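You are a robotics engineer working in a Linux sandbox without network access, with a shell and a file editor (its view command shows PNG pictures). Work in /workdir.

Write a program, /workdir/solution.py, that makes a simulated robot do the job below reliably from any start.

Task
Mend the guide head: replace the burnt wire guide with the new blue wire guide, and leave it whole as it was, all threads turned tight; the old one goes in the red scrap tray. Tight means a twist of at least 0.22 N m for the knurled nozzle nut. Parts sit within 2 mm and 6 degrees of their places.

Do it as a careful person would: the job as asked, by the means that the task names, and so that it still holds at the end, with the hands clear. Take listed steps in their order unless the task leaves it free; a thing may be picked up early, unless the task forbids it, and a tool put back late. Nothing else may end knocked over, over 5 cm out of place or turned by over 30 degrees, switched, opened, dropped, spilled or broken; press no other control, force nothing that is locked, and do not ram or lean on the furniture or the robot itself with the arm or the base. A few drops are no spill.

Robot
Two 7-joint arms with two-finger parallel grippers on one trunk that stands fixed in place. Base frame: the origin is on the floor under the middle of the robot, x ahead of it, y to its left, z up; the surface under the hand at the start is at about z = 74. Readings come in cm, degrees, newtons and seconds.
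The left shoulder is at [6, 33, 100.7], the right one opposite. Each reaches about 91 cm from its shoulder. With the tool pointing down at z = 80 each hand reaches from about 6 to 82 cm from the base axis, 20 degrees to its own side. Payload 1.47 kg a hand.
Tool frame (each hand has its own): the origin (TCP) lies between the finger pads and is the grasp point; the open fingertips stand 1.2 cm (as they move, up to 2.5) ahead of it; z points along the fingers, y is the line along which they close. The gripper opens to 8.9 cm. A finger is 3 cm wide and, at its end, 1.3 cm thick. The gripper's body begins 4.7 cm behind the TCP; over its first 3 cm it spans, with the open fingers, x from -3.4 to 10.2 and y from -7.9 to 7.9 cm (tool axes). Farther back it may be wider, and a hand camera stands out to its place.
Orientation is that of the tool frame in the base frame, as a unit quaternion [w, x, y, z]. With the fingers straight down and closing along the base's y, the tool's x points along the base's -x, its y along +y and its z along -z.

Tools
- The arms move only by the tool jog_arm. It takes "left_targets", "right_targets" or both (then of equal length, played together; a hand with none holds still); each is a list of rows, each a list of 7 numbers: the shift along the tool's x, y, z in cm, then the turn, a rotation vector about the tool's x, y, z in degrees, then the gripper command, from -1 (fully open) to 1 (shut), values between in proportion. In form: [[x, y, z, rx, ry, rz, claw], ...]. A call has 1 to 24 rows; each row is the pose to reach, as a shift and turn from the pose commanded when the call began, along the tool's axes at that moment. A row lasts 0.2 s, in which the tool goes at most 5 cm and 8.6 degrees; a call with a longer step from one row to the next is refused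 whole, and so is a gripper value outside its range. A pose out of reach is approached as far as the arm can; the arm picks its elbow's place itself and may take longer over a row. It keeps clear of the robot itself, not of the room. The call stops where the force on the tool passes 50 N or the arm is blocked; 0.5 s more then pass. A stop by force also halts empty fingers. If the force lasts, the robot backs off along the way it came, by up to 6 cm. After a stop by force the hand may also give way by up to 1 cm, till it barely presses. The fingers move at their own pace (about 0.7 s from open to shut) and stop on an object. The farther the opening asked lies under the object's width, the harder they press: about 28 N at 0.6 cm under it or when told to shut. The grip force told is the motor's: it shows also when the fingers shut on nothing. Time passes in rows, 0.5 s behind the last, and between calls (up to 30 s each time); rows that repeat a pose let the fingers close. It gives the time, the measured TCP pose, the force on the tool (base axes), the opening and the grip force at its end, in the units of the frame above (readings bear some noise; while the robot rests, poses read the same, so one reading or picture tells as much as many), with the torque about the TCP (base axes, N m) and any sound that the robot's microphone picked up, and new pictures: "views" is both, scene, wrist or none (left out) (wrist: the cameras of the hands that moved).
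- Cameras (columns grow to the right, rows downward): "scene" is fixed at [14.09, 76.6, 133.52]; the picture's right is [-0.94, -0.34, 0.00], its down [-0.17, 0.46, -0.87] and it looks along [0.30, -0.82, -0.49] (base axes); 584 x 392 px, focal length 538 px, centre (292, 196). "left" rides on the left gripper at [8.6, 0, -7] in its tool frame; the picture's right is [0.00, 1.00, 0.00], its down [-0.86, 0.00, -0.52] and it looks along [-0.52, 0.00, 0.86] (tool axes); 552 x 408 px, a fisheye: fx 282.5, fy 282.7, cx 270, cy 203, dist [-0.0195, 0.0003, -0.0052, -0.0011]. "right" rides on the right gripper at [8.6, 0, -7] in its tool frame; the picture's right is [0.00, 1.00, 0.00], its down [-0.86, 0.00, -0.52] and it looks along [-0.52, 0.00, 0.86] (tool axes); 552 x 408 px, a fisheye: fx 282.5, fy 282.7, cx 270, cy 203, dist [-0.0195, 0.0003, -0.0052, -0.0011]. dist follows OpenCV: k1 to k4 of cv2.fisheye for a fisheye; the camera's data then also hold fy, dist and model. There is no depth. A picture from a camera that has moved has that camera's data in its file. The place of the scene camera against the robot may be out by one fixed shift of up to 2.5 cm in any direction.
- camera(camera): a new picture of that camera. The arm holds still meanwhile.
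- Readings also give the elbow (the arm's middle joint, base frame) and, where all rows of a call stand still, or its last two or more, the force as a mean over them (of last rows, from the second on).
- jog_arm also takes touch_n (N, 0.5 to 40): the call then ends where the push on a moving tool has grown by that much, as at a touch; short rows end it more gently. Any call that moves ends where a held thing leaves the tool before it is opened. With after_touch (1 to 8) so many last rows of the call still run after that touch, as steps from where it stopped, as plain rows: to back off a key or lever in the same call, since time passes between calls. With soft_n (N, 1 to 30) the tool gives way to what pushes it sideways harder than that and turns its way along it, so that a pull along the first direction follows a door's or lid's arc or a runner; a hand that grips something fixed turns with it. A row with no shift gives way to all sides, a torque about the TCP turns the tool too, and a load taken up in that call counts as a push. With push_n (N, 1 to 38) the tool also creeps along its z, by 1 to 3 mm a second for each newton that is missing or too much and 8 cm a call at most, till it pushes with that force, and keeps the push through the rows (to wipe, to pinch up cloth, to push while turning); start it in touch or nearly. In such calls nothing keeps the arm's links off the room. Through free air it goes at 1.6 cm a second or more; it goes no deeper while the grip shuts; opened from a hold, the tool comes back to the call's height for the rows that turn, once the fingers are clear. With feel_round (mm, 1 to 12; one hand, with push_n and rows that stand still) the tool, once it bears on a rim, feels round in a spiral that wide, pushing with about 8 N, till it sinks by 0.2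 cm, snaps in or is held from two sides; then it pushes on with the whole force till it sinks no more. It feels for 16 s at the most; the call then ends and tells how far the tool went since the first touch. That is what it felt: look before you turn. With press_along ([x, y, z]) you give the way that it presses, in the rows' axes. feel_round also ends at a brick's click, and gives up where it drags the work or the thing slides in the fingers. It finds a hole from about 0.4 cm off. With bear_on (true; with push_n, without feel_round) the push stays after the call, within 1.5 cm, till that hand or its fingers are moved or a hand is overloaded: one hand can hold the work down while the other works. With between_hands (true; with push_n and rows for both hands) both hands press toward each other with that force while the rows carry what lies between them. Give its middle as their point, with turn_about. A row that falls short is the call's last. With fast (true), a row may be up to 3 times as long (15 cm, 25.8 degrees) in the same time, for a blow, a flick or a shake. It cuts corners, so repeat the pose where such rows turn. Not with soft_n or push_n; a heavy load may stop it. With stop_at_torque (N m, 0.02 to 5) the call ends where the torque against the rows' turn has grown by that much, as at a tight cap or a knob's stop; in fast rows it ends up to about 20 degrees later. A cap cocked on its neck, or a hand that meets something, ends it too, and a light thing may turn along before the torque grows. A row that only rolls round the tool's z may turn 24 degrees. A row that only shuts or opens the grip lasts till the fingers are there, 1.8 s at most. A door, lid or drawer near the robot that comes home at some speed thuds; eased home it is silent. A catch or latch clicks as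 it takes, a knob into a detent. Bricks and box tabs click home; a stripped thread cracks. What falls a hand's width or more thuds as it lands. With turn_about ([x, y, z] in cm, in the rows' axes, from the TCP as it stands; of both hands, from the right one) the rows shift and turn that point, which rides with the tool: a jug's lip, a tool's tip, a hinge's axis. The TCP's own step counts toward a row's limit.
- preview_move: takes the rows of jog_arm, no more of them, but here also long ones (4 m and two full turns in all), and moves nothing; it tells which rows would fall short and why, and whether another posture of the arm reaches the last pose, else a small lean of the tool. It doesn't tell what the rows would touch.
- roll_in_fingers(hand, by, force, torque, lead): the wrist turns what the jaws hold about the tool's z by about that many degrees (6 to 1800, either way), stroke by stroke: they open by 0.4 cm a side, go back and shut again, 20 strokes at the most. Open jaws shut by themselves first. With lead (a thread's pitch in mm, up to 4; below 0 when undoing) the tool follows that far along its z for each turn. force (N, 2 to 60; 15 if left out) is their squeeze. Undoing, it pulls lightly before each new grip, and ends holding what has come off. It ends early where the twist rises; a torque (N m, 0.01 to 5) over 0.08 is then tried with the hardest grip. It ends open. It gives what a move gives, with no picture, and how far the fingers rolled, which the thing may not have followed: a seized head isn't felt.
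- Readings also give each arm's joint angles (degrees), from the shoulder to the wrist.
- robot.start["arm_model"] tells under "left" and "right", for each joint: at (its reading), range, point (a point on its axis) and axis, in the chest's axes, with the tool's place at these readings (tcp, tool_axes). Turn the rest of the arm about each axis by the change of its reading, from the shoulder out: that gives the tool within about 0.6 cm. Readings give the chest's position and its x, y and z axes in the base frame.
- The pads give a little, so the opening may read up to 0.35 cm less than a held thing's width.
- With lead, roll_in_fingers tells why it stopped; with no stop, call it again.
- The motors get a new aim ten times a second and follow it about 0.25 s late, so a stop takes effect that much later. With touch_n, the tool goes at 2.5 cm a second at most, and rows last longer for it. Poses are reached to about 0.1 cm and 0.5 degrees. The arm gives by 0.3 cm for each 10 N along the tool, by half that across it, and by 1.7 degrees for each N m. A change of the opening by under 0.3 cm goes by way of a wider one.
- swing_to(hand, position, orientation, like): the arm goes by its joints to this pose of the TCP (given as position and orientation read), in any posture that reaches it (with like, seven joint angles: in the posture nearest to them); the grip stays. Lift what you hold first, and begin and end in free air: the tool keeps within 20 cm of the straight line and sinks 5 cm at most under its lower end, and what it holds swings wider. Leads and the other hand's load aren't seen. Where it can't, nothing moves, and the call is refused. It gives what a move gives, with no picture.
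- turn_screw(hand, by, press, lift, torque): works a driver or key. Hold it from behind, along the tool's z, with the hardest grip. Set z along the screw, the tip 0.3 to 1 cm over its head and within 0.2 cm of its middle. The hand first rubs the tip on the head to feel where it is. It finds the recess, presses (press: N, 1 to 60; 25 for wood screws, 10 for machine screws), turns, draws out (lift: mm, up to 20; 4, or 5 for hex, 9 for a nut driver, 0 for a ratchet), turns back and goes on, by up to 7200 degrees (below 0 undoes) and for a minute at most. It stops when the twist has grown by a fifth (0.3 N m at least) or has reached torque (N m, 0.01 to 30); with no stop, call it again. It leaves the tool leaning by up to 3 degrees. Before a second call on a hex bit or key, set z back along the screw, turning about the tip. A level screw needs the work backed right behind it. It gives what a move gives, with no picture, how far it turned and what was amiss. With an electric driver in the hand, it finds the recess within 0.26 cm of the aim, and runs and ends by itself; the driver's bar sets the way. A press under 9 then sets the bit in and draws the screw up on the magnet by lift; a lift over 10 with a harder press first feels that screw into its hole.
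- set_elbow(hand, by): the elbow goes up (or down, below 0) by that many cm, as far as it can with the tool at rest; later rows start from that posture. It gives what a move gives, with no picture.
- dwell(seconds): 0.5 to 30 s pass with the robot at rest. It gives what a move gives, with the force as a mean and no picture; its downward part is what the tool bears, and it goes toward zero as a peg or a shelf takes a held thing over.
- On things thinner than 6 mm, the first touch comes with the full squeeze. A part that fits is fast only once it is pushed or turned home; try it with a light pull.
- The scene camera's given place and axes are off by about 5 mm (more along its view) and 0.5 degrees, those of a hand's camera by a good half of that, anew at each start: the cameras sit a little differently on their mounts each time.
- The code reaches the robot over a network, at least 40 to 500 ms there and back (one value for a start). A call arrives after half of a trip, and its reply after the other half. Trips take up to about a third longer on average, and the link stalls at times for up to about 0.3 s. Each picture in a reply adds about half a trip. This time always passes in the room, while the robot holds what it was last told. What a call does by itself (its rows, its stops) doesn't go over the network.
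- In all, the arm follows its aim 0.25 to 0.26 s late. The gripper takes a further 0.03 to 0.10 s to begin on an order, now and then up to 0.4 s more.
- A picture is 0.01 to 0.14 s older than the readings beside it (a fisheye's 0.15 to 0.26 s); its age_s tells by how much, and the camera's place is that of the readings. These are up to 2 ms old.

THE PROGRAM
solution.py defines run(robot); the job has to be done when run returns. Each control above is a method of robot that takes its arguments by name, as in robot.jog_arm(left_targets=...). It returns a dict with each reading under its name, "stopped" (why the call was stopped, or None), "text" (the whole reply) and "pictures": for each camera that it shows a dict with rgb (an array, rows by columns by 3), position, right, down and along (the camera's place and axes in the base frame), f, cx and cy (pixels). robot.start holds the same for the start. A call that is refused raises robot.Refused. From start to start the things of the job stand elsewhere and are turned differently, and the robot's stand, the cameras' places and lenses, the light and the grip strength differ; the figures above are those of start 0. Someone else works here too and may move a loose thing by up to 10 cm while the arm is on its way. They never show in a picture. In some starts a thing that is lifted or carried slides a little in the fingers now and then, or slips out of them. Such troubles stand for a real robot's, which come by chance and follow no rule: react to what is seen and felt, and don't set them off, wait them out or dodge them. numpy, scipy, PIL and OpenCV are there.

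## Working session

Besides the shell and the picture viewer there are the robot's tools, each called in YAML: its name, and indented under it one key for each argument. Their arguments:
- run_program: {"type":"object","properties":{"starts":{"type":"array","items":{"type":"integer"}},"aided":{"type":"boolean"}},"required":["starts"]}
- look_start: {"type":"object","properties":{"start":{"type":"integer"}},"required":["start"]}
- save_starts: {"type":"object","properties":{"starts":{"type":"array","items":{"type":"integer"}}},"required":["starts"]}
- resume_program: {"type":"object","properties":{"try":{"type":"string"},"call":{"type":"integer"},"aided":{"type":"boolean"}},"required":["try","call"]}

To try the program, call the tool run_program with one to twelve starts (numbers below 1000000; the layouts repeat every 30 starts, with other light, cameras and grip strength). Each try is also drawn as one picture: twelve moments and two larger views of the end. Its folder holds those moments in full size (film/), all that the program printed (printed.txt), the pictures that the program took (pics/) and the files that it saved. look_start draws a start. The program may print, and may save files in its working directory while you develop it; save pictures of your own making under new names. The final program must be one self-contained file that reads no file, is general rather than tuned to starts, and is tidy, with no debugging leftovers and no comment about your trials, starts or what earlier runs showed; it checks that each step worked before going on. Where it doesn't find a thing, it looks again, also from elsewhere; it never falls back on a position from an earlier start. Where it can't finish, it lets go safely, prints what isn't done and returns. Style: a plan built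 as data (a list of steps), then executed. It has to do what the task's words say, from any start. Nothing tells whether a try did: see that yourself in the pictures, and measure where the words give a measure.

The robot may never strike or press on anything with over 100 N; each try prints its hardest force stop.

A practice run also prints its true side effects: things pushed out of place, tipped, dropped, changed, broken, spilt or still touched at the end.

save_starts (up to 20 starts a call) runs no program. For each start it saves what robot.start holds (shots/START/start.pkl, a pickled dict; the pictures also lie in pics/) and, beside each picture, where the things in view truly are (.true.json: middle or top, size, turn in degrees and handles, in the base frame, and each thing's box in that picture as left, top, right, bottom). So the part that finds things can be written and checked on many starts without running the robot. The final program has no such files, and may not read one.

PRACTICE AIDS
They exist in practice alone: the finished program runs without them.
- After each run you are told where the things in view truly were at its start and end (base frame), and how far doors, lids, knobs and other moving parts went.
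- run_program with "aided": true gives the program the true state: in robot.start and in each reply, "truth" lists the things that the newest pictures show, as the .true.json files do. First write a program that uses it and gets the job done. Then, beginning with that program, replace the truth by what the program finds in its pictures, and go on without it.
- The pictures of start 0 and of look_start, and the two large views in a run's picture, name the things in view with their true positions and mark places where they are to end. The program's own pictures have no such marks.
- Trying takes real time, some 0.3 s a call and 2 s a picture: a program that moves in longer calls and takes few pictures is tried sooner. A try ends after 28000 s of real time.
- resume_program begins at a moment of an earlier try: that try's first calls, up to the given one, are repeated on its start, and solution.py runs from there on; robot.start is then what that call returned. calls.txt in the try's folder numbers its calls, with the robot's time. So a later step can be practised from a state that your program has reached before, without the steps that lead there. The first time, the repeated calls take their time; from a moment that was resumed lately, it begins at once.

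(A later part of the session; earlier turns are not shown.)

View /workdir/pics/a.png

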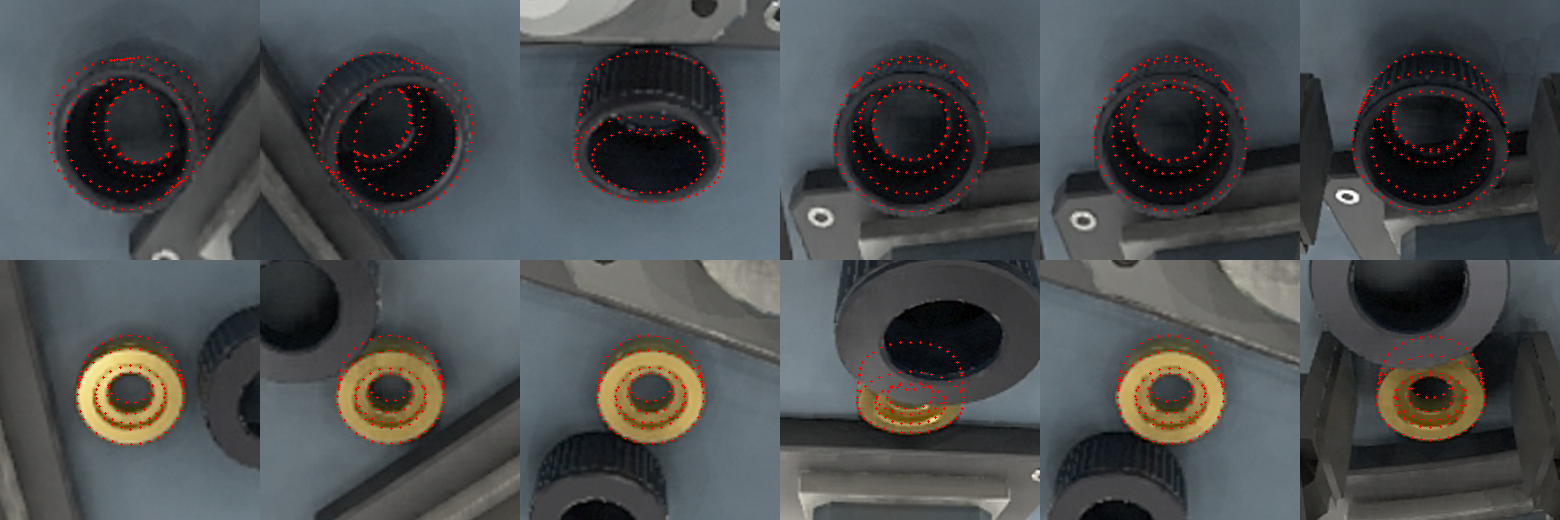

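```bash
cd /workdir; ls; wc -l src/*.py; cat src/build.sh; cat src/1_data.py src/2_vision.py
```

```text
bench.pkl
bench.py
benchres.pkl
cl.py
cov.py
cr.py
cs.py
dev
ev.py
jp.py
lc.py
lg.py
mend.py
mkbench.py
mont.py
o1.py
o2.py
o3.py
o4.py
pics
rr.py
runs
shots
sl.py
sm.py
solution.py
src
src_v1
start0
t1.py
t2.py
t3.py
tab.py
vv.py
  152 src/1_data.py
  308 src/2_vision.py
  212 src/3_arm.py
  256 src/4_map.py
  560 src/5_job.py
 1488 total
#!/bin/bash
cd /workdir; cat src/[0-9]_*.py > mend.py
if [ -n "$1" ]; then cat mend.py "$@" > solution.py; fi
"""Replaces the burnt wire guide of the guide head with the new blue one.

Lengths are in cm and angles in degrees. A part's pose is the middle of its foot and the
direction of its axis, both in the base frame.
"""
from collections import Counter
from contextlib import suppress
from dataclasses import dataclass
from functools import cached_property, lru_cache
from itertools import islice

import cv2
import numpy as np
from scipy import ndimage
from scipy.optimize import least_squares
from scipy.spatial.transform import Rotation

UP = np.array([0.0, 0.0, 1.0])
LEVEL = np.eye(3)[:2]

# Colours as (mean, spread) of log brightness against the board, log red/green, log blue/green.
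COLOURS = {
    "board": ((0.0, -0.15, 0.12), (0.45, 0.06, 0.06)),
    "bench": ((0.05, -0.12, -0.13), (0.45, 0.06, 0.06)),
    "red": ((-0.7, 1.0, 0.0), (0.7, 0.3, 0.2)),
    "black": ((-1.2, -0.03, 0.07), (0.45, 0.12, 0.1)),
    "white": ((0.3, 0.0, -0.03), (0.4, 0.05, 0.05)),
    "brass": ((0.1, 0.16, -0.6), (0.7, 0.12, 0.22)),
    "steel": ((0.1, -0.03, 0.02), (0.6, 0.08, 0.08)),
    "blue": ((-0.35, -0.35, 0.55), (0.5, 0.18, 0.15)),
    "burnt": ((-0.85, 0.3, -0.2), (0.45, 0.16, 0.12)),
}


@dataclass(eq=False)
class Part:
    """A turned part.

    `outline` runs from the foot outward and up, as (radius, height, colour of the next face).
    Standing, the part is gripped where it is `width` wide, with the fingertips `grip_height`
    over its foot. In the head its foot is `seat_height` over the board, and on the way there it
    has to be on the axis from `entry_depth` above.
    """
    name: str
    outline: tuple
    colour: str
    width: float
    grip_height: float
    seat_height: float
    entry_depth: float

    @property
    def height(self):
        return max(z for _, z, _ in self.outline)

    @property
    def radius(self):
        return max(r for r, _, _ in self.outline)

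    @property
    def tipping_angle(self):
        return np.degrees(np.arctan2(self.outline[1][0], self.height / 2))

    @cached_property
    def section(self):
        """The solid's half section as a mask in steps of 0.02 cm, with an empty border."""
        mask = np.zeros((160, 130), np.uint8)
        corners = np.array([(r / 0.02, z / 0.02 + 2) for r, z, _ in self.outline])
        cv2.fillPoly(mask, [corners.round().astype(np.int32)], 1)
        return cv2.erode(mask, np.ones((5, 5), np.uint8)) > 0


def guide_outline(body, band):
    return ((0, 0, body), (0.68, 0, body), (0.68, 1.4, body), (1.0, 1.4, body), (1.0, 1.7, body),
            (0.66, 1.7, body), (0.66, 2.06, band), (0.66, 2.8, body), (0.4, 2.9, band),
            (0, 2.9, None))


NUT = Part("nozzle nut",
           ((1.65, 0, "black"), (2.2, 0, "black"), (2.2, 2.46, "black"), (1.23, 2.46, "black"),
            (1.23, 2.3, "black"), (1.65, 2.3, "black")),
           "black", width=4.5, grip_height=0.35, seat_height=7.0, entry_depth=2.2)
NOZZLE = Part("jet nozzle",
              ((0.75, 0, "white"), (1.6, 0, "white"), (1.6, 0.28, "white"), (1.2, 0.28, "white"),
               (1.2, 1.7, "white"), (0.55, 2.8, "white"), (0.27, 2.8, None), (0.27, 1.0, None)),
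              "white", width=2.4, grip_height=0.5, seat_height=8.9, entry_depth=0.4)
RING = Part("retaining ring",
            ((1.05, 0, "brass"), (1.6, 0, "brass"), (1.6, 1.1, "brass"), (0.7, 1.1, None),
             (0.7, 0.35, "brass"), (1.05, 0.35, None)),
            "brass", width=3.2, grip_height=0.2, seat_height=7.8, entry_depth=1.5)
OLD_GUIDE = Part("burnt wire guide", guide_outline("burnt", "burnt"),
                 "burnt", width=1.3, grip_height=1.9, seat_height=6.4, entry_depth=1.4)
NEW_GUIDE = Part("blue wire guide", guide_outline("steel", "blue"),
                 "blue", width=1.3, grip_height=1.9, seat_height=6.4, entry_depth=1.4)

# Round marks of the head: place from the middle of its foot, and (radius, shade) outward.
SCREW = ((0.2, 0.0), (0.46, 1.0), (0.68, 0.1))
HOLE = ((0.27, 0.0), (0.5, 1.0))
HEAD_MARKS = (
    [(np.array([3.8 * a, 5.31 * b, 1.44]), SCREW) for a in (-1, 1) for b in (-1, 1)]
    + [(np.array([2.1 * a, 2.6 * b, 6.21]), HOLE) for a in (-1, 1) for b in (-1, 1)])
ORIFICE = (np.array([0.0, 0.0, 11.7]), ((0.3, 0.0), (0.52, 1.0)))
# Blocks that make up the head: half width, half length, height.
HEAD_BLOCKS = ((5.0, 6.5, 1.3), (3.6, 4.1, 2.1), (1.1, 6.1, 5.0), (3.0, 3.5, 6.2), (1.5, 1.5, 7.8))

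PLAN = [
    ("prepare",),
    ("unscrew", NUT),
    ("set_aside", NUT),
    ("set_aside", NOZZLE),
    ("set_aside", RING),
    ("scrap", OLD_GUIDE),
    ("fit", NEW_GUIDE),
    ("fit", RING),
    ("fit", NOZZLE),
    ("fit", NUT),
    ("tighten", NUT),
]


class Trouble(Exception):
    """A step went wrong. It is tried again, or the plan goes back to the step `redo`."""

    def __init__(self, reason, redo=None):
        super().__init__(reason)
        self.redo = redo


def unit(vector):
    return vector / np.linalg.norm(vector, axis=-1, keepdims=True)


def turn_z(angle):
    cos, sin = np.cos(np.radians(angle)), np.sin(np.radians(angle))
    return np.array([[cos, -sin, 0], [sin, cos, 0], [0, 0, 1]])


def angle_between(a, b):
    return np.degrees(np.arccos(np.clip(a @ b, -1, 1)))


@dataclass
class Pose:
    foot: np.ndarray
    axis: np.ndarray

    def at(self, height):
        return self.foot + height * self.axis

    @property
    def tilt(self):
        return angle_between(self.axis, UP)


def read_pixels(image, pixels):
    return cv2.remap(image, np.ascontiguousarray(pixels, np.float32), None, cv2.INTER_LINEAR)


class View:
    """A hand camera's picture, placed by the tool's position and the camera's mount."""

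    def __init__(self, picture, tcp, mount, board_colour=None):
        self.picture = picture
        self.tcp = tcp
        self.board_colour = board_colour
        self.rgb = np.asarray(picture["rgb"], np.float32)
        self.given_axes = np.array([picture[key] for key in ("right", "down", "along")])
        self.fields = {}
        self.place(mount)

    def place(self, mount):
        """`mount` is the shift from the TCP and the turn of the camera, in its own axes."""
        self.origin = self.tcp + mount[:3] @ self.given_axes
        self.axes = Rotation.from_rotvec(mount[3:], degrees=True).as_matrix() @ self.given_axes

    def project(self, points):
        lens = self.picture
        local = (points - self.origin) @ self.axes.T
        off_axis = np.hypot(local[..., 0], local[..., 1]) + 1e-9
        angle = np.arctan2(off_axis, local[..., 2])
        bent = angle * np.polyval([*lens["dist"][::-1], 1.0], np.minimum(angle, 1.3) ** 2)
        scale = (bent / off_axis)[..., None] * (lens["f"], lens["fy"])
        return local[..., :2] * scale + (lens["cx"], lens["cy"])

    def sample(self, image, points):
        """The values of `image` where a rows x columns array of points shows; 0 outside it."""
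        return read_pixels(image, self.project(points))

    @cached_property
    def logs(self):
        red, green, blue = np.log(cv2.GaussianBlur(self.rgb, (0, 0), 0.7) + 4).transpose(2, 0, 1)
        return np.dstack([green, red - green, blue - green])

    def balance(self):
        """Takes the board's colour from this picture, by way of the green bench round it."""
        logs = self.logs[self.logs[..., 0] > 3.6]
        green = logs[logs[:, 1] + logs[:, 2] < -0.14]
        guess = np.median(green, axis=0) - COLOURS["bench"][0] + COLOURS["board"][0]
        blue = logs[np.linalg.norm((logs - guess)[:, 1:], axis=1) < 0.08]
        self.board_colour = np.median(blue, axis=0) if len(blue) > 2000 else guess
        return self.board_colour

    def likeness(self, colour):
        """How well each pixel fits one of COLOURS, from 0 to 1."""
        if colour not in self.fields:
            mean, spread = COLOURS[colour]
            balanced = self.logs - self.board_colour + COLOURS["board"][0]
            distance = (((balanced - mean) / spread) ** 2).sum(axis=2)
            self.fields[colour] = (1 / (1 + (distance / 4) ** 2)).astype(np.float32)
        return self.fields[colour]

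    @cached_property
    def ground_likeness(self):
        return np.max([self.likeness(colour) for colour in ("board", "bench", "red")], axis=0)

    def edges(self, blur):
        """Edges as a field of doubled-angle vectors whose length tends to 1 at strong ones."""
        if blur not in self.fields:
            smooth = cv2.GaussianBlur(self.rgb, (0, 0), 0.7)
            level = cv2.GaussianBlur(self.rgb.mean(axis=2), (0, 0), 4) + 25
            dy, dx = np.gradient(smooth, axis=(0, 1)) / level[..., None]
            xx, xy, yy = (dx * dx).mean(axis=2), (dx * dy).mean(axis=2), (dy * dy).mean(axis=2)
            strength = xx + yy + 1e-9
            crest = np.maximum(cv2.dilate(strength, np.ones((3, 3), np.uint8)), strength)
            field = np.dstack([xx - yy, 2 * xy]) / (crest + 0.03 ** 2)[..., None]
            if blur:
                field = cv2.GaussianBlur(field, (0, 0), blur) * np.sqrt(1 + blur ** 2)
            self.fields[blur] = field
        return self.fields[blur]


def level_grid(centre, half, step):
    """Points of a level square round `centre`: x along the columns, y along the rows."""
    ticks = np.arange(-round(half / step), round(half / step) + 1) * step
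    x, y = np.meshgrid(ticks, ticks)
    return centre + np.dstack([x, y, np.zeros_like(x)])


def match_mark(view, centre, shades, reach, step):
    """Correlation of a round mark with the picture over a level square round `centre`."""
    margin = round(shades[-1][0] / step) * step
    radius = np.linalg.norm(level_grid(np.zeros(3), margin, step), axis=2)
    pattern = np.full(radius.shape, shades[-1][1])
    for edge, shade in shades[-2::-1]:
        pattern += (shade - pattern) * (0.5 + 0.5 * np.tanh((edge - radius) / 0.06))
    inside = radius <= shades[-1][0]
    pattern = np.where(inside, pattern - pattern[inside].mean(), 0)
    image = view.sample(view.rgb.mean(axis=2), level_grid(centre, reach + margin, step))

    def slide(values, kernel):
        return cv2.matchTemplate(values, kernel.astype(np.float32), cv2.TM_CCORR)

    variance = slide(image ** 2, inside) / inside.sum() - (slide(image, inside) / inside.sum()) ** 2
    noise = 4.0 ** 2
    return slide(image, pattern) / np.sqrt((variance + noise) * inside.sum() * (pattern ** 2).sum())


def find_mark(view, centre, shades, reach):
    """The pixel of a round mark near `centre`, or None."""
    step = 0.03
    reach = round(reach / step) * step
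    scores = match_mark(view, centre, shades, reach, step)
    if scores.max() < 0.62:
        return None
    peak = np.maximum(scores - scores.max() + 0.05, 0)
    grid = level_grid(centre, reach, step)
    return view.project((grid * peak[..., None]).sum(axis=(0, 1)) / peak.sum())


@dataclass
class Head:
    foot: np.ndarray
    yaw: float

    def point(self, place):
        return self.foot + turn_z(self.yaw) @ place

    def seat(self, part):
        return Pose(self.foot + part.seat_height * UP, UP)


def spot_head(view, centre, reach):
    """The best fit of the head's pattern of marks near `centre`, with its score."""
    step, margin = 0.1, 7.0
    maps = {shades: cv2.dilate(match_mark(view, centre + place[2] * UP, shades, reach + margin, step),
                               np.ones((5, 5), np.uint8)).clip(0.2, 1) ** 2
            for place, shades in (HEAD_MARKS[0], HEAD_MARKS[-1])}
    grid = level_grid(centre, reach, step)
    size, best = len(grid), (0.0, None)
    for yaw in range(-90, 90, 2):
        total = 0
        for place, shades in HEAD_MARKS:
            column, row = (((turn_z(yaw) @ place)[:2] + margin) / step).round().astype(int)
            total = total + maps[shades][row:row + size, column:column + size] / len(HEAD_MARKS)
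        if total.max() > best[0]:
            best = (total.max(), Head(grid[np.unravel_index(total.argmax(), total.shape)], yaw))
    return best


def adjust_head(head, views, mount, marks, calibrate):
    """Fits the head, and with `calibrate` its height and the mount too, to the marks in views.

    Returns the head, the mount and the number of marks that agree with them.
    """
    start = np.r_[head.foot[:2], head.yaw, head.foot[2], mount]
    free = len(start) if calibrate else 3
    doubt = np.array([5, 5, 20, 1, 1, 1, 1, 1, 1, 1])[:free]

    def unpack(values):
        values = np.r_[values, start[free:]]
        for view in views:
            view.place(values[4:])
        return Head(values[[0, 1, 3]], values[2]), values[4:]

    def errors(values):
        trial, _ = unpack(values)
        misses = [view.project(trial.point(place)) - pixel for view, place, pixel in sightings]
        return np.r_[np.ravel(misses), (values - start[:free]) / doubt]

    values = start[:free]
    for reach in (1.0, 0.5, 0.3) if calibrate else (0.6, 0.3):
        head, _ = unpack(values)
        sightings = [(view, place, find_mark(view, head.point(place), shades, reach))
                     for view in views for place, shades in marks]
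        sightings = [sighting for sighting in sightings if sighting[2] is not None]
        values = least_squares(errors, values, loss="cauchy", f_scale=2 * reach).x
    misses = np.linalg.norm(errors(values)[:-free].reshape(-1, 2), axis=1)
    return (*unpack(values), int((misses < 1.2).sum()))


def visible_shape(part, pose, eye):
    """What `eye` sees of a part, from its middle: edge points, their tangents, coloured points."""
    away = eye - pose.foot
    eye_z = away @ pose.axis
    front = unit(away - eye_z * pose.axis + 1e-6)
    frame = np.array([front, np.cross(pose.axis, front), pose.axis])
    eye = frame @ away

    def round_axis(radius, height, angles):
        return np.stack(np.broadcast_arrays(radius * np.cos(angles), radius * np.sin(angles), height), -1)

    def circle(radius, spacing):
        return np.linspace(0, 2 * np.pi, round(2 * np.pi * radius / spacing), endpoint=False)

    def seen(points):
        ray = points + np.arange(0.08, 4.5, 0.08)[:, None, None] * unit(eye - points)
        row = (ray[..., 2] / 0.02 + 2.5).astype(int).clip(0, part.section.shape[0] - 1)
        column = (np.hypot(ray[..., 0], ray[..., 1]) / 0.02 + 0.5).astype(int)
        return ~part.section[row, column.clip(0, part.section.shape[1] - 1)].any(axis=0)

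    edges, tangents, spots, colours = [], [], [], []
    for (r0, z0, colour), (r1, z1, _) in zip(part.outline, part.outline[1:] + part.outline[:1]):
        angles = circle(r0, 0.3)
        edges.append(round_axis(r0, z0, angles))
        tangents.append(round_axis(1.0, 0.0, angles + np.pi / 2))
        length = np.hypot(r1 - r0, z1 - z0)
        shares = (np.arange(round(length / 0.3)) + 0.5) / max(round(length / 0.3), 1)
        graze = (r0 + (r1 - r0) * (eye_z - z0) / (z1 - z0)) / eye[0] if z1 > z0 else 2
        for angle in (np.arccos(graze), -np.arccos(graze)) if abs(graze) < 1 else ():
            edges.append(round_axis(r0 + (r1 - r0) * shares, z0 + (z1 - z0) * shares, angle))
            tangents.append(round_axis((r1 - r0) / length + 0 * shares, (z1 - z0) / length, angle))
        for share in shares[::2] + (0.5 * shares[0] if len(shares) > 1 else 0) if colour else ():
            radius = r0 + (r1 - r0) * share
            spots.append(round_axis(radius, z0 + (z1 - z0) * share, circle(radius, 0.5)))
            colours += [colour] * len(spots[-1])
    edges, tangents, spots = np.vstack(edges), np.vstack(tangents), np.vstack(spots)
    edge_seen, spot_seen, middle = seen(edges), seen(spots), part.height / 2 * UP
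    return ((edges[edge_seen] - middle) @ frame, tangents[edge_seen] @ frame,
            (spots[spot_seen] - middle) @ frame, np.array(colours)[spot_seen])


def loop_round(points, toward):
    """Points spread evenly just outside the outline that `points` have when seen along `toward`."""
    across = unit(np.cross(toward, (0.48, 0.64, 0.6)))
    angles = np.radians(np.arange(0, 361, 15))[:, None]
    directions = np.cos(angles) * across + np.sin(angles) * np.cross(toward, across)
    loop = points[(points @ directions.T).argmax(axis=0)] + 0.25 * directions
    way = np.r_[0, np.linalg.norm(np.diff(loop, axis=0), axis=1).cumsum()]
    return np.transpose([np.interp(np.linspace(0, way[-1], 36), way, values) for values in loop.T])


def rate(part, pose, view, shifts, turns, blur):
    """Rates poses shifted and turned from `pose` in two ways.

    First by how well the part's edges and colours show, then by how it stands out from what is round it.
    """
    edges, tangents, spots, colours = visible_shape(part, pose, view.origin)
    middle = pose.at(part.height / 2)
    along = unit(view.project(middle + edges + 0.02 * tangents) - view.project(middle + edges))
    wanted = np.c_[along[:, 1] ** 2 - along[:, 0] ** 2, -2 * along[:, 0] * along[:, 1]]

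    def pixels(points):
        turned = points if turns is None else points @ turns.as_matrix().transpose(0, 2, 1)
        return view.project(middle + shifts[:, None] + turned)

    def mean(image, places):
        return read_pixels(image, places).mean(axis=1) if places.size else 0

    inside, outside = pixels(spots), pixels(loop_round(edges, unit(view.origin - middle)))
    edge = (read_pixels(view.edges(blur), pixels(edges)) * wanted).sum(axis=2).mean(axis=1)
    shown = {colour: mean(view.likeness(colour), inside[:, colours == colour]) for colour in set(colours)}
    elsewhere = np.hstack([inside[:, colours != part.colour], outside])
    by_colour = shown.get(part.colour, 0) - mean(view.likeness(part.colour), elsewhere)
    by_ground = mean(view.ground_likeness, outside) - mean(view.ground_likeness, inside)
    colour = np.minimum(np.mean(list(shown.values()), axis=0), 0.8)
    return edge * (0.2 + colour), 0.3 * by_colour + 0.2 * by_ground


def score(part, pose, views, shifts=np.zeros((1, 3)), turns=None, blur=0, contrast=1):
    """The mean over `views` of both ratings; `contrast` is the weight of the second."""
    ratings = np.mean([rate(part, pose, view, shifts, turns, blur) for view in views], axis=0)
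    return ratings[0] + contrast * ratings[1]


def best_shift(part, pose, views, directions, reach, step, **options):
    """The best pose on a lattice spanned by `directions` round `pose`, with its score."""
    ticks = np.arange(-round(reach / step), round(reach / step) + 1) * step
    lattice = np.stack(np.meshgrid(*[ticks] * len(directions)), -1).reshape(-1, len(directions))
    shifts = lattice @ np.array(directions)
    scores = score(part, pose, views, shifts, **options)
    return scores.max(), Pose(pose.foot + shifts[scores.argmax()], pose.axis)


def slide_fit(part, pose, views, directions, reach):
    """Fits a part that can only have moved along `directions`, by at most `reach`."""
    _, pose = best_shift(part, pose, views, directions, reach, 0.1, blur=1, contrast=0.5)
    _, pose = best_shift(part, pose, views, directions, 0.15, 0.015, contrast=0)
    return score(part, pose, views)[0], pose


def polish(part, pose, views, rounds):
    """Improves place and axis by random trials; `rounds` holds (spread, blur) for each round."""
    random = np.random.default_rng(0)
    for spread, blur in rounds:
        trials = random.normal(size=(150, 6)) * spread
        trials[0] = 0
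        turns = Rotation.from_rotvec(40 * trials[:, 3:], degrees=True)
        scores = score(part, pose, views, trials[:, :3], turns, blur)
        best = trials[np.argsort(scores)[-4:]].mean(axis=0)
        axis = Rotation.from_rotvec(40 * best[3:], degrees=True).apply(pose.axis)
        pose = Pose(pose.at(part.height / 2) + best[:3] - part.height / 2 * axis, axis)
    return score(part, pose, views)[0], pose


def all_axes(spacing):
    axes = [UP, -UP]
    for tilt in np.radians(np.arange(1, 7) * 180 / 7):
        for turn in np.linspace(0, 2 * np.pi, round(360 * np.sin(tilt) / spacing), endpoint=False):
            axes.append(np.array([np.sin(tilt) * np.cos(turn), np.sin(tilt) * np.sin(turn), np.cos(tilt)]))
    return axes


def free_fit(part, middle, views, spacing, keep):
    """Fits a part that lies anyhow with its middle near `middle`; gives the score and the pose."""
    rough = [best_shift(part, Pose(middle - part.height / 2 * axis, axis), views, np.eye(3), 0.9, 0.3, blur=2)
             for axis in all_axes(spacing)]
    chosen = rough[:2] + sorted(rough[2:], key=lambda fit: -fit[0])[:keep]
    rounds = [(0.2, 2), (0.15, 1), (0.1, 1), (0.07, 1), (0.05, 0)]
    _, pose = max((polish(part, pose, views, rounds) for _, pose in chosen), key=lambda fit: fit[0])
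    return polish(part, pose, views, [(0.06, 0), (0.04, 0), (0.03, 0), (0.02, 0)])
```

```bash
cd /workdir; cat src/3_arm.py src/4_map.py
```

```text
FULL_OPENING = 8.9
THREAD_PITCH = 0.15
LONGEST_STRETCH = 64.5


def fingertip_reach(opening):
    """How far the fingertips stand ahead of the TCP."""
    return np.interp(opening, (0, 2, 3.2, 4.4, 5.5, 7, 8.9), (2.45, 2.52, 2.48, 2.36, 2.2, 1.87, 1.2))


def heading(yaw):
    return turn_z(yaw)[:, 0]


@dataclass
class Stance:
    """A tool pose with the fingers closing level.

    The camera looks toward `yaw`; a positive `pitch` swings the fingers that way and the camera down.
    """
    position: np.ndarray
    yaw: float
    pitch: float = 0.0

    @cached_property
    def axes(self):
        cos, sin = np.cos(np.radians(self.pitch)), np.sin(np.radians(self.pitch))
        return turn_z(self.yaw) @ np.array([[-cos, 0, sin], [0, 1, 0], [-sin, 0, -cos]])

    @property
    def wrist(self):
        return self.position - 24.7 * self.axes[:, 2]

    def shifted(self, shift):
        return Stance(self.position + shift, self.yaw, self.pitch)

    def at_height(self, z):
        return self.shifted((z - self.position[2]) * UP)

    def toward(self, other, share):
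        return Stance(self.position + share * (other.position - self.position),
                      self.yaw + share * (other.yaw - self.yaw),
                      self.pitch + share * (other.pitch - self.pitch))


class Arm:
    """One arm with its gripper and camera."""

    def __init__(self, robot, side):
        self.robot = robot
        self.side = side
        self.sign = 1 if side == "left" else -1
        self.shoulder = np.array([6.0, 33.0 * self.sign, 100.7])
        self.reading = robot.start
        self.opening = FULL_OPENING
        self.held_width = None
        self.first_view = View(robot.start["pictures"][side], self.position, np.zeros(6))
        offset = self.first_view.picture["position"] - self.position
        self.mount = np.r_[self.first_view.given_axes @ offset, 0, 0, 0]
        self.first_view.place(self.mount)
        self.board_colour = self.first_view.balance()

    def read(self, name):
        return np.array(self.reading[f"{self.side}_{name}"], float)

    @property
    def position(self):
        return self.read("position")

    @property
    def axes(self):
        return Rotation.from_quat(np.roll(self.read("orientation"), -1)).as_matrix()

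    @property
    def stance(self):
        """The measured pose, with the yaw counted through the wrist's own turn."""
        _, across, along = self.axes.T
        yaw = np.degrees(np.arctan2(-across[0], across[1]))
        pitch = np.degrees(np.arctan2(along @ heading(yaw), -along[2]))
        by_wrist = self.yaw_for(self.position, self.read("joint angles")[-1] + 180)
        return Stance(self.position, yaw + 360 * round((by_wrist - yaw) / 360), pitch)

    def yaw_for(self, position, twist):
        """The yaw at which the wrist is `twist` degrees into its range of one full turn."""
        x, y, _ = position - self.shoulder
        return np.degrees(np.arctan2(y, x)) + self.sign * twist

    def twist(self, stance):
        return self.sign * (stance.yaw - self.yaw_for(stance.position, 0)) % 360

    def over(self, position, twist=50, pitch=0.0):
        return Stance(position, self.yaw_for(position, twist), pitch)

    def stretch(self, stance):
        """The distance from the shoulder to the wrist's middle, which lies beside the tool's z."""
        along = stance.axes[:, 2]
        span = stance.wrist - self.shoulder
        return np.hypot(span @ along, np.linalg.norm(np.cross(span, along)) - 7.6)

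    def reaches(self, stance):
        """Whether the hand can come down to a stance from above, clear of the robot's body."""
        stretches = [self.stretch(stance.shifted(lift * UP)) for lift in (0, 6)]
        return (min(stretches) > 18 and max(stretches) < LONGEST_STRETCH
                and stance.wrist[0] > 15 and 25 < self.twist(stance) < 325)

    def within_reach(self, stance):
        """The stance, drawn toward the shoulder as far as needed."""
        inward = unit((self.shoulder - stance.position) * (1, 1, 0))
        for _ in range(6):
            stance = stance.shifted(max(self.stretch(stance) - LONGEST_STRETCH, 0) * inward)
        return stance

    def jog(self, rows, views="none", **options):
        """Plays rows of shift and turn; tells whether the hand met something."""
        claw = 1 - 2 * self.opening / FULL_OPENING
        targets = {f"{self.side}_targets": [[*map(float, row), float(claw)] for row in rows]}
        self.reading = self.robot.jog_arm(**targets, views=views, **options)
        stop = self.reading["stopped"] or ""
        lost = "left the tool" in stop
        if self.held_width and (lost or self.read("width") < self.held_width - 0.3):
            self.reading = self.robot.dwell(seconds=2)
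            self.held_width = float(self.read("width")) if self.read("width") > 0.5 else None
            raise Trouble(f"the part {'shifted in' if self.held_width else 'left'} the fingers")
        if lost:  # The late report of a loss that the opening has already shown.
            return self.jog(rows, views, **options)
        return bool(stop)

    def look(self):
        self.jog(np.zeros((1, 6)), views="wrist")
        return View(self.reading["pictures"][self.side], self.position, self.mount, self.board_colour)

    def set_opening(self, opening):
        self.held_width = None
        if opening != self.opening:
            self.opening = min(opening, FULL_OPENING)
            self.jog(np.zeros((1, 6)))

    def grip(self, narrowest, widest):
        """Shuts the fingers and checks the width of what they hold."""
        before = self.opening
        self.set_opening(0)
        self.jog(np.zeros((2, 6)))
        if not narrowest - 0.35 < self.read("width") < widest + 0.25:
            self.set_opening(before)
            raise Trouble("the fingers did not close on the part")
        self.held_width = float(self.read("width"))

    def unwound(self, stance):
        """The same pose with its yaw inside the wrist's range."""
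        return Stance(stance.position, self.yaw_for(stance.position, self.twist(stance)), stance.pitch)

    def rows_to(self, goal, step):
        """The first rows of the straight way to `goal`, and whether they are all of it."""
        start, axes, goal = self.stance, self.axes, self.unwound(goal)
        error = Rotation.from_matrix(start.axes.T @ axes).as_rotvec()
        turn = np.hypot(goal.yaw - start.yaw, goal.pitch - start.pitch) + np.degrees(np.linalg.norm(error))
        count = int(max(np.linalg.norm(goal.position - start.position) / step, turn / 8)) + 1
        rows = []
        for share in np.arange(1, min(count, 22) + 1) / count:
            stance = self.within_reach(start.toward(goal, share))
            turned = Rotation.from_matrix(axes.T @ stance.axes) * Rotation.from_rotvec(error * (1 - share))
            rows.append([*(stance.position - start.position) @ axes, *turned.as_rotvec(degrees=True)])
        return rows, count <= 22

    def feel_to(self, goal, step=0.15, force=4):
        """Moves slowly toward `goal`; tells whether something was touched on the way."""
        for _ in range(20):
            rows, complete = self.rows_to(goal, step)
            if self.jog(rows, touch_n=force):
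                return True
            if complete:
                break
        return False

    def move(self, goal, tolerance=0.6):
        """Moves through free air and checks the arrival, unless `tolerance` is None."""
        for _ in range(6):
            rows, complete = self.rows_to(goal, 3.0)
            if self.jog(rows + rows[-1:]):
                raise Trouble("the arm met something on its way")
            if complete:
                break
        if tolerance is None:
            return
        for _ in range(4):
            if np.linalg.norm(self.position - goal.position) < tolerance:
                break
            rows, _ = self.rows_to(goal, 1.0)
            self.jog(rows + rows[-1:])
        turned = Rotation.from_matrix(self.axes.T @ goal.axes).magnitude()
        if np.linalg.norm(self.position - goal.position) > 0.6 or np.degrees(turned) > 4:
            raise Trouble("the arm fell short of its goal")

    def roll(self, angle, step, lead=0.0, **options):
        """Turns the tool about its z, following a thread of pitch `lead`."""
        angles = np.linspace(0, angle, int(np.ceil(abs(angle) / step)) + 1)[1:]
        return self.jog([[0, 0, lead * turned / 360, 0, 0, turned] for turned in angles], **options)

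    def swing_elbow_up(self):
        """Swings to the posture with the elbow over the line from shoulder to wrist."""
        twist = np.clip(self.twist(self.stance), 45, 300)
        goal = self.within_reach(self.over(self.position, twist))
        orientation = np.roll(Rotation.from_matrix(goal.axes).as_quat(), 1)
        joints = np.array([self.yaw_for(goal.position, 0), 0, 0, 100, 0, 80, twist - 180])
        with suppress(self.robot.Refused):
            self.reading = self.robot.swing_to(hand=self.side, position=goal.position.tolist(),
                                               orientation=orientation.tolist(), like=joints.tolist())

    def rest(self):
        self.move(self.over(np.array([28.0, 45.0 * self.sign, 110.0])), tolerance=None)


CELL = 0.25


def disc(radius):
    size = 2 * round(radius / CELL) + 1
    return cv2.getStructuringElement(cv2.MORPH_ELLIPSE, (size, size))


def distance_from(mask):
    return ndimage.distance_transform_edt(~mask) * CELL


def largest_patch(mask):
    labels, count = ndimage.label(mask)
    return labels == 1 + np.bincount(labels.ravel())[1:].argmax() if count else mask


def rectangle(centre, yaw, half_x, half_y):
    corners = np.array([(-1, -1, 0), (1, -1, 0), (1, 1, 0), (-1, 1, 0)]) * (half_x, half_y, 0)
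    return centre + corners @ turn_z(yaw).T


def surface_points(part, pose):
    """Points round all the rims of a part."""
    first = unit(np.cross(pose.axis, (0.48, 0.64, 0.6)))
    angles = np.radians(np.arange(0, 360, 10))[:, None]
    ring = np.cos(angles) * first + np.sin(angles) * np.cross(pose.axis, first)
    return np.vstack([pose.at(z) + r * ring for r, z, _ in part.outline])


def board_points(view, centre):
    """Where the view shows the blue board, as points at the height of `centre`."""
    grid = level_grid(centre, 60, 0.5)
    blue = view.sample(view.likeness("board"), grid) > 0.5
    return grid[largest_patch(ndimage.binary_opening(blue, iterations=4))]


def find_tray(views, centre):
    """The red tray's middle and the yaw of its long side, or None."""
    grid, found = level_grid(centre, 45, CELL), []
    for view in views:
        red = [view.sample(view.likeness("red"), grid + z * UP) > 0.25 for z in (0, 2.4)]
        patch = largest_patch(ndimage.binary_closing(red[0], iterations=2)
                              & ndimage.binary_closing(red[1], iterations=2))
        if patch.sum() * CELL ** 2 > 40:
            middle, size, yaw = cv2.minAreaRect(grid[patch][:, :2].astype(np.float32))
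            misfit = abs(max(size) - 9.8) + abs(min(size) - 7.8)
            found.append((misfit, np.array([*middle, centre[2]]), yaw + 90 * (size[0] < size[1])))
    misfit, *tray = min(found, key=lambda entry: entry[0], default=(np.inf,))
    return tray if misfit < 2.5 else None


class Ground:
    """The board, the bench and the unnamed things on them, as heights on a grid round the head."""

    def __init__(self, views, head, tray, poses):
        self.grid = level_grid(head.foot, 45, CELL)
        self.z = head.foot[2]
        blue = np.any([view.sample(view.likeness("board"), self.grid) > 0.5 for view in views], axis=0)
        green = np.any([view.sample(view.likeness("bench"), self.grid - UP) > 0.5 for view in views], axis=0)
        self.board = self.footprint(self.grid[largest_patch(ndimage.binary_opening(blue, iterations=4))])
        self.level = np.where(self.board, self.z, self.z - 1).astype(np.float32)
        known = self.footprint(rectangle(head.foot, head.yaw, 6.2, 7.7))
        if tray:
            known |= self.footprint(rectangle(*tray, 5.6, 4.6))
        for part, pose in poses.items():
            known |= np.all([self.shadow(surface_points(part, pose), view.origin) for view in views], axis=0)
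        self.taken = ndimage.binary_opening(~(blue | green | known), iterations=2)
        # Things on the board are low; off it they may rise steeply, as the standing leaflet does.
        rise = 1.9 + 2.5 * (distance_from(self.board) - 3).clip(0, 10)
        self.heights = np.where(self.taken, self.z + rise, self.level).astype(np.float32)

    def cells(self, points):
        """Row and column of each point."""
        index = ((points - self.grid[0, 0]) / CELL).round().astype(int).clip(0, len(self.grid) - 1)
        return index[..., 1], index[..., 0]

    def footprint(self, points):
        mask = np.zeros(self.grid.shape[:2], np.uint8)
        cv2.fillConvexPoly(mask, cv2.convexHull(np.c_[self.cells(points)[::-1]].astype(np.int32)), 1)
        return mask > 0

    def shadow(self, points, eye):
        """The cells that `points` hide from `eye`, with a margin."""
        cast = eye + (points - eye) * ((eye[2] - self.z) / (eye[2] - points[:, 2:]))
        return cv2.dilate(self.footprint(cast).astype(np.uint8), disc(0.75)) > 0


def lattice(xs, ys, zs, step):
    ticks = [np.linspace(low, high, int(np.ceil((high - low) / step)) + 1) for low, high in (xs, ys, zs)]
    return np.stack(np.meshgrid(*ticks), -1).reshape(-1, 3)


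@lru_cache(maxsize=None)
def hand_points(opening):
    """Points that fill the fingertips, and points that fill the rest of the hand, in the tool frame."""
    tip, inner = fingertip_reach(opening), opening / 2
    tips = lattice((-1.5, 1.5), (inner, inner + 1.3), (tip - 2.5, tip), 0.5)
    links = lattice((-1.5, 1.5), (inner, inner + 3.2), (-4.7, tip - 2.5), 1.1)
    body = lattice((-3.4, 10.2), (-7.9, 7.9), (-7.7, -4.7), 1.5)
    back = lattice((-5.2, 11.0), (-7.9, 7.9), (-12.0, -8.0), 2.0)
    wrist = lattice((-5.5, 5.5), (-5.5, 5.5), (-28.0, -14.0), 2.8)
    return np.vstack([tips, tips * (1, -1, 1)]), np.vstack([links, links * (1, -1, 1), body, back, wrist])


class Obstacles:
    """The ground with the head, the tray and the given parts on it."""

    def __init__(self, ground, head, tray, poses):
        self.ground = ground
        self.heights = ground.heights.copy()
        self.grown = {}
        for half_x, half_y, height in HEAD_BLOCKS:
            self.add(ground.footprint(rectangle(head.foot, head.yaw, half_x, half_y)), ground.z + height)
        if tray:
            outer, inner = (ground.footprint(rectangle(*tray, 5 - wall, 4 - wall)) for wall in (0, 0.6))
            self.add(outer & ~inner, ground.z + (2.6 if ground.board[outer].all() else 3.3))
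        for part, pose in poses.items():
            points = surface_points(part, pose)
            self.add(ground.footprint(points), points[:, 2].max())

    def add(self, mask, height):
        self.heights[mask] = np.maximum(self.heights[mask], height)

    def gap(self, points, margin):
        """How far the points stay over everything within `margin` of them."""
        if margin not in self.grown:
            self.grown[margin] = cv2.dilate(self.heights, disc(margin))
        return (points[:, 2] - self.grown[margin][self.ground.cells(points)]).min()

    def hand_gap(self, stance, opening, margin):
        tips, rest = (stance.position + points @ stance.axes.T for points in hand_points(round(opening, 1)))
        return min(self.gap(tips, margin), self.gap(rest, margin + 0.5) - 0.3)

    def room(self, stance, opening):
        """The widest sideways margin that the hand has in a stance; 0 if it does not fit."""
        room = 0
        for margin in (0.25, 0.5, 1.0, 1.5):
            if self.hand_gap(stance, opening, margin) < 0:
                break
            room = margin
        return room

    def free_places(self, arm, head):
        """Level places with space round them, the handiest first."""
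        ground = self.ground
        free = distance_from(self.heights > ground.level)
        from_edge = np.maximum(distance_from(ground.board), distance_from(~ground.board))
        from_head = np.linalg.norm((ground.grid - head.foot)[..., :2], axis=2)
        from_shoulder = np.linalg.norm((ground.grid - arm.shoulder)[..., :2], axis=2)
        cost = (from_head + 4 * (6.5 - free).clip(0) + 3 * (4.5 - from_edge).clip(0) + 10 * ~ground.board
                + 3 * (from_shoulder - 63).clip(0) + 3 * (35 - from_shoulder).clip(0))
        cost[(free < 3.5) | (from_edge < 2.5) | (from_head < 11.5) | (from_shoulder > 68)] = np.inf
        while np.isfinite(cost).any():
            cell = np.unravel_index(cost.argmin(), cost.shape)
            yield np.r_[ground.grid[cell][:2], ground.level[cell]]
            cost[np.linalg.norm(ground.grid - ground.grid[cell], axis=2) < 4] = np.inf


def likely_places(part, views, obstacles, count):
    """The places in space where the views agree on a patch of the part's colour and size."""
    ground = obstacles.ground
    weight = np.where(distance_from(ground.board) < 8, 1, 0.6 * (distance_from(~ground.taken) < 2.5))
    highest = cv2.dilate(np.where(ground.taken, ground.z, obstacles.heights).astype(np.float32), disc(2)) + 3.5
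    lowest = cv2.erode(np.where(ground.taken, ground.level, obstacles.heights), disc(1))
    levels, size = ground.z + np.arange(-0.4, 12.5, 0.7), min(part.width, 3) / 2 / CELL
    volume = []
    for z in levels:
        patches = []
        for view in views:
            colour = view.sample(view.likeness(part.colour), ground.grid + (z - ground.z) * UP)
            patch = cv2.GaussianBlur(colour, (0, 0), 0.6 * size) - cv2.GaussianBlur(colour, (0, 0), 1.8 * size)
            patches.append(np.sqrt(patch.clip(0)))
        volume.append(np.sort(patches, axis=0)[-3:].mean(axis=0) * weight * (lowest < z) * (z < highest))
    volume, places = np.array(volume), []
    while len(places) < count and volume.max() > 0.1:
        level, *cell = np.unravel_index(volume.argmax(), volume.shape)
        places.append(np.r_[ground.grid[tuple(cell)][:2], levels[level]])
        near = np.linalg.norm((ground.grid - places[-1])[..., :2], axis=2) < 0.8 + part.radius
        volume[max(level - 4, 0):level + 5, near] = 0
    return places


PITCH_LIMITS = (-62, 33)


@dataclass
class Grasp:
    """A way to take a part; `put_pitch` is the pitch at which to set it down again."""
    stance: Stance
    opening: float
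    width: float
    put_pitch: float
    leaves_upright: bool
    cost: float


def pinches(part, pose, yaw, pitch, lean):
    """Where the fingers can close on a part in one attitude, as (stance, width, weakness)."""
    stance = Stance(np.zeros(3), yaw, pitch)
    if lean is not None and abs(pitch + lean) <= 15:
        reach = fingertip_reach(part.width) - 0.3
        yield stance.shifted(pose.at(part.grip_height + 0.3) - reach * stance.axes[:, 2]), part.width, 0
        return
    points = surface_points(part, pose) @ stance.axes
    low, high = points[:, 1].min(), points[:, 1].max()
    contacts = np.array([points[abs(points[:, 1] - end) < 0.06].mean(axis=0) for end in (low, high)])
    play = 1.5 - abs(contacts[0, 0] - contacts[1, 0]) / 2
    for side in np.array([-1, -0.6, 0, 0.6, 1]) * (play - 0.35):
        for depth in (0.27, 0.5, 0.8):
            tcp = (contacts[:, 0].mean() + side, (low + high) / 2,
                   contacts[:, 2].max() + depth - fingertip_reach(high - low))
            yield stance.shifted(stance.axes @ tcp), high - low, 0.8 - min(depth, play - abs(side))


def square_attitudes(part, pose, first_yaw):
    """Attitudes with the fingers closing square to the part's axis, and how to set it down then.

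    Each is (yaw, pitch, lean, put_pitch, leaves_upright, cost), where `lean` is the part's tilt
    toward the yaw. A part that is upside down is turned onto its side first.
    """
    standing = min(pose.tilt, 180 - pose.tilt) < 7
    bearing = np.degrees(np.arctan2(pose.axis[1], pose.axis[0]))
    for yaw in first_yaw + np.arange(0, 360, 15) if standing else (bearing, bearing + 180):
        lean = np.degrees(np.arctan2(pose.axis @ heading(yaw), pose.axis[2]))
        for pitch in (*range(-60, 31, 5), *PITCH_LIMITS):
            wanted = pitch + lean
            upright = abs(wanted - np.clip(wanted, *PITCH_LIMITS)) < 0.35 * part.tipping_angle
            if not upright:
                wanted = wanted - np.copysign(90, lean) if abs(lean) > 130 else pitch
            put_pitch = np.clip(wanted, *PITCH_LIMITS)
            yield yaw, pitch, lean, put_pitch, upright, 20 * (not upright) + abs(wanted - put_pitch) / 5


def skew_attitudes(part, pose, first_yaw):
    """Attitudes that take no heed of the part's axis; they only get it out of a tight spot."""
    for yaw in first_yaw + np.arange(0, 360, 15):
        skew = abs(np.sin(2 * np.arcsin(pose.axis @ heading(yaw + 90))))
        for pitch in (0, -15, 15, -30, 30):
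            yield yaw, pitch, None, pitch, False, 40 + 2 * skew


def grasps(part, pose, arm, obstacles, attitudes=square_attitudes):
    """The ways to take a part however it lies, the best first: those that can stand it up lead."""
    found = []
    for yaw, pitch, lean, put_pitch, upright, cost in attitudes(part, pose, arm.yaw_for(pose.foot, 50)):
        cost += abs(pitch) / 20 + (pitch != 0)
        for stance, width, weakness in pinches(part, pose, yaw, pitch, lean):
            for slack in (1.6, 0.8) if arm.reaches(stance) else ():
                room = obstacles.room(stance, width + slack)
                if room:
                    total = cost + 3 * weakness + abs(arm.twist(stance) - 50) / 400 - 2 * min(room, slack)
                    found.append(Grasp(stance, width + slack, width, put_pitch, upright, total))
    return sorted(found, key=lambda grasp: grasp.cost)
```

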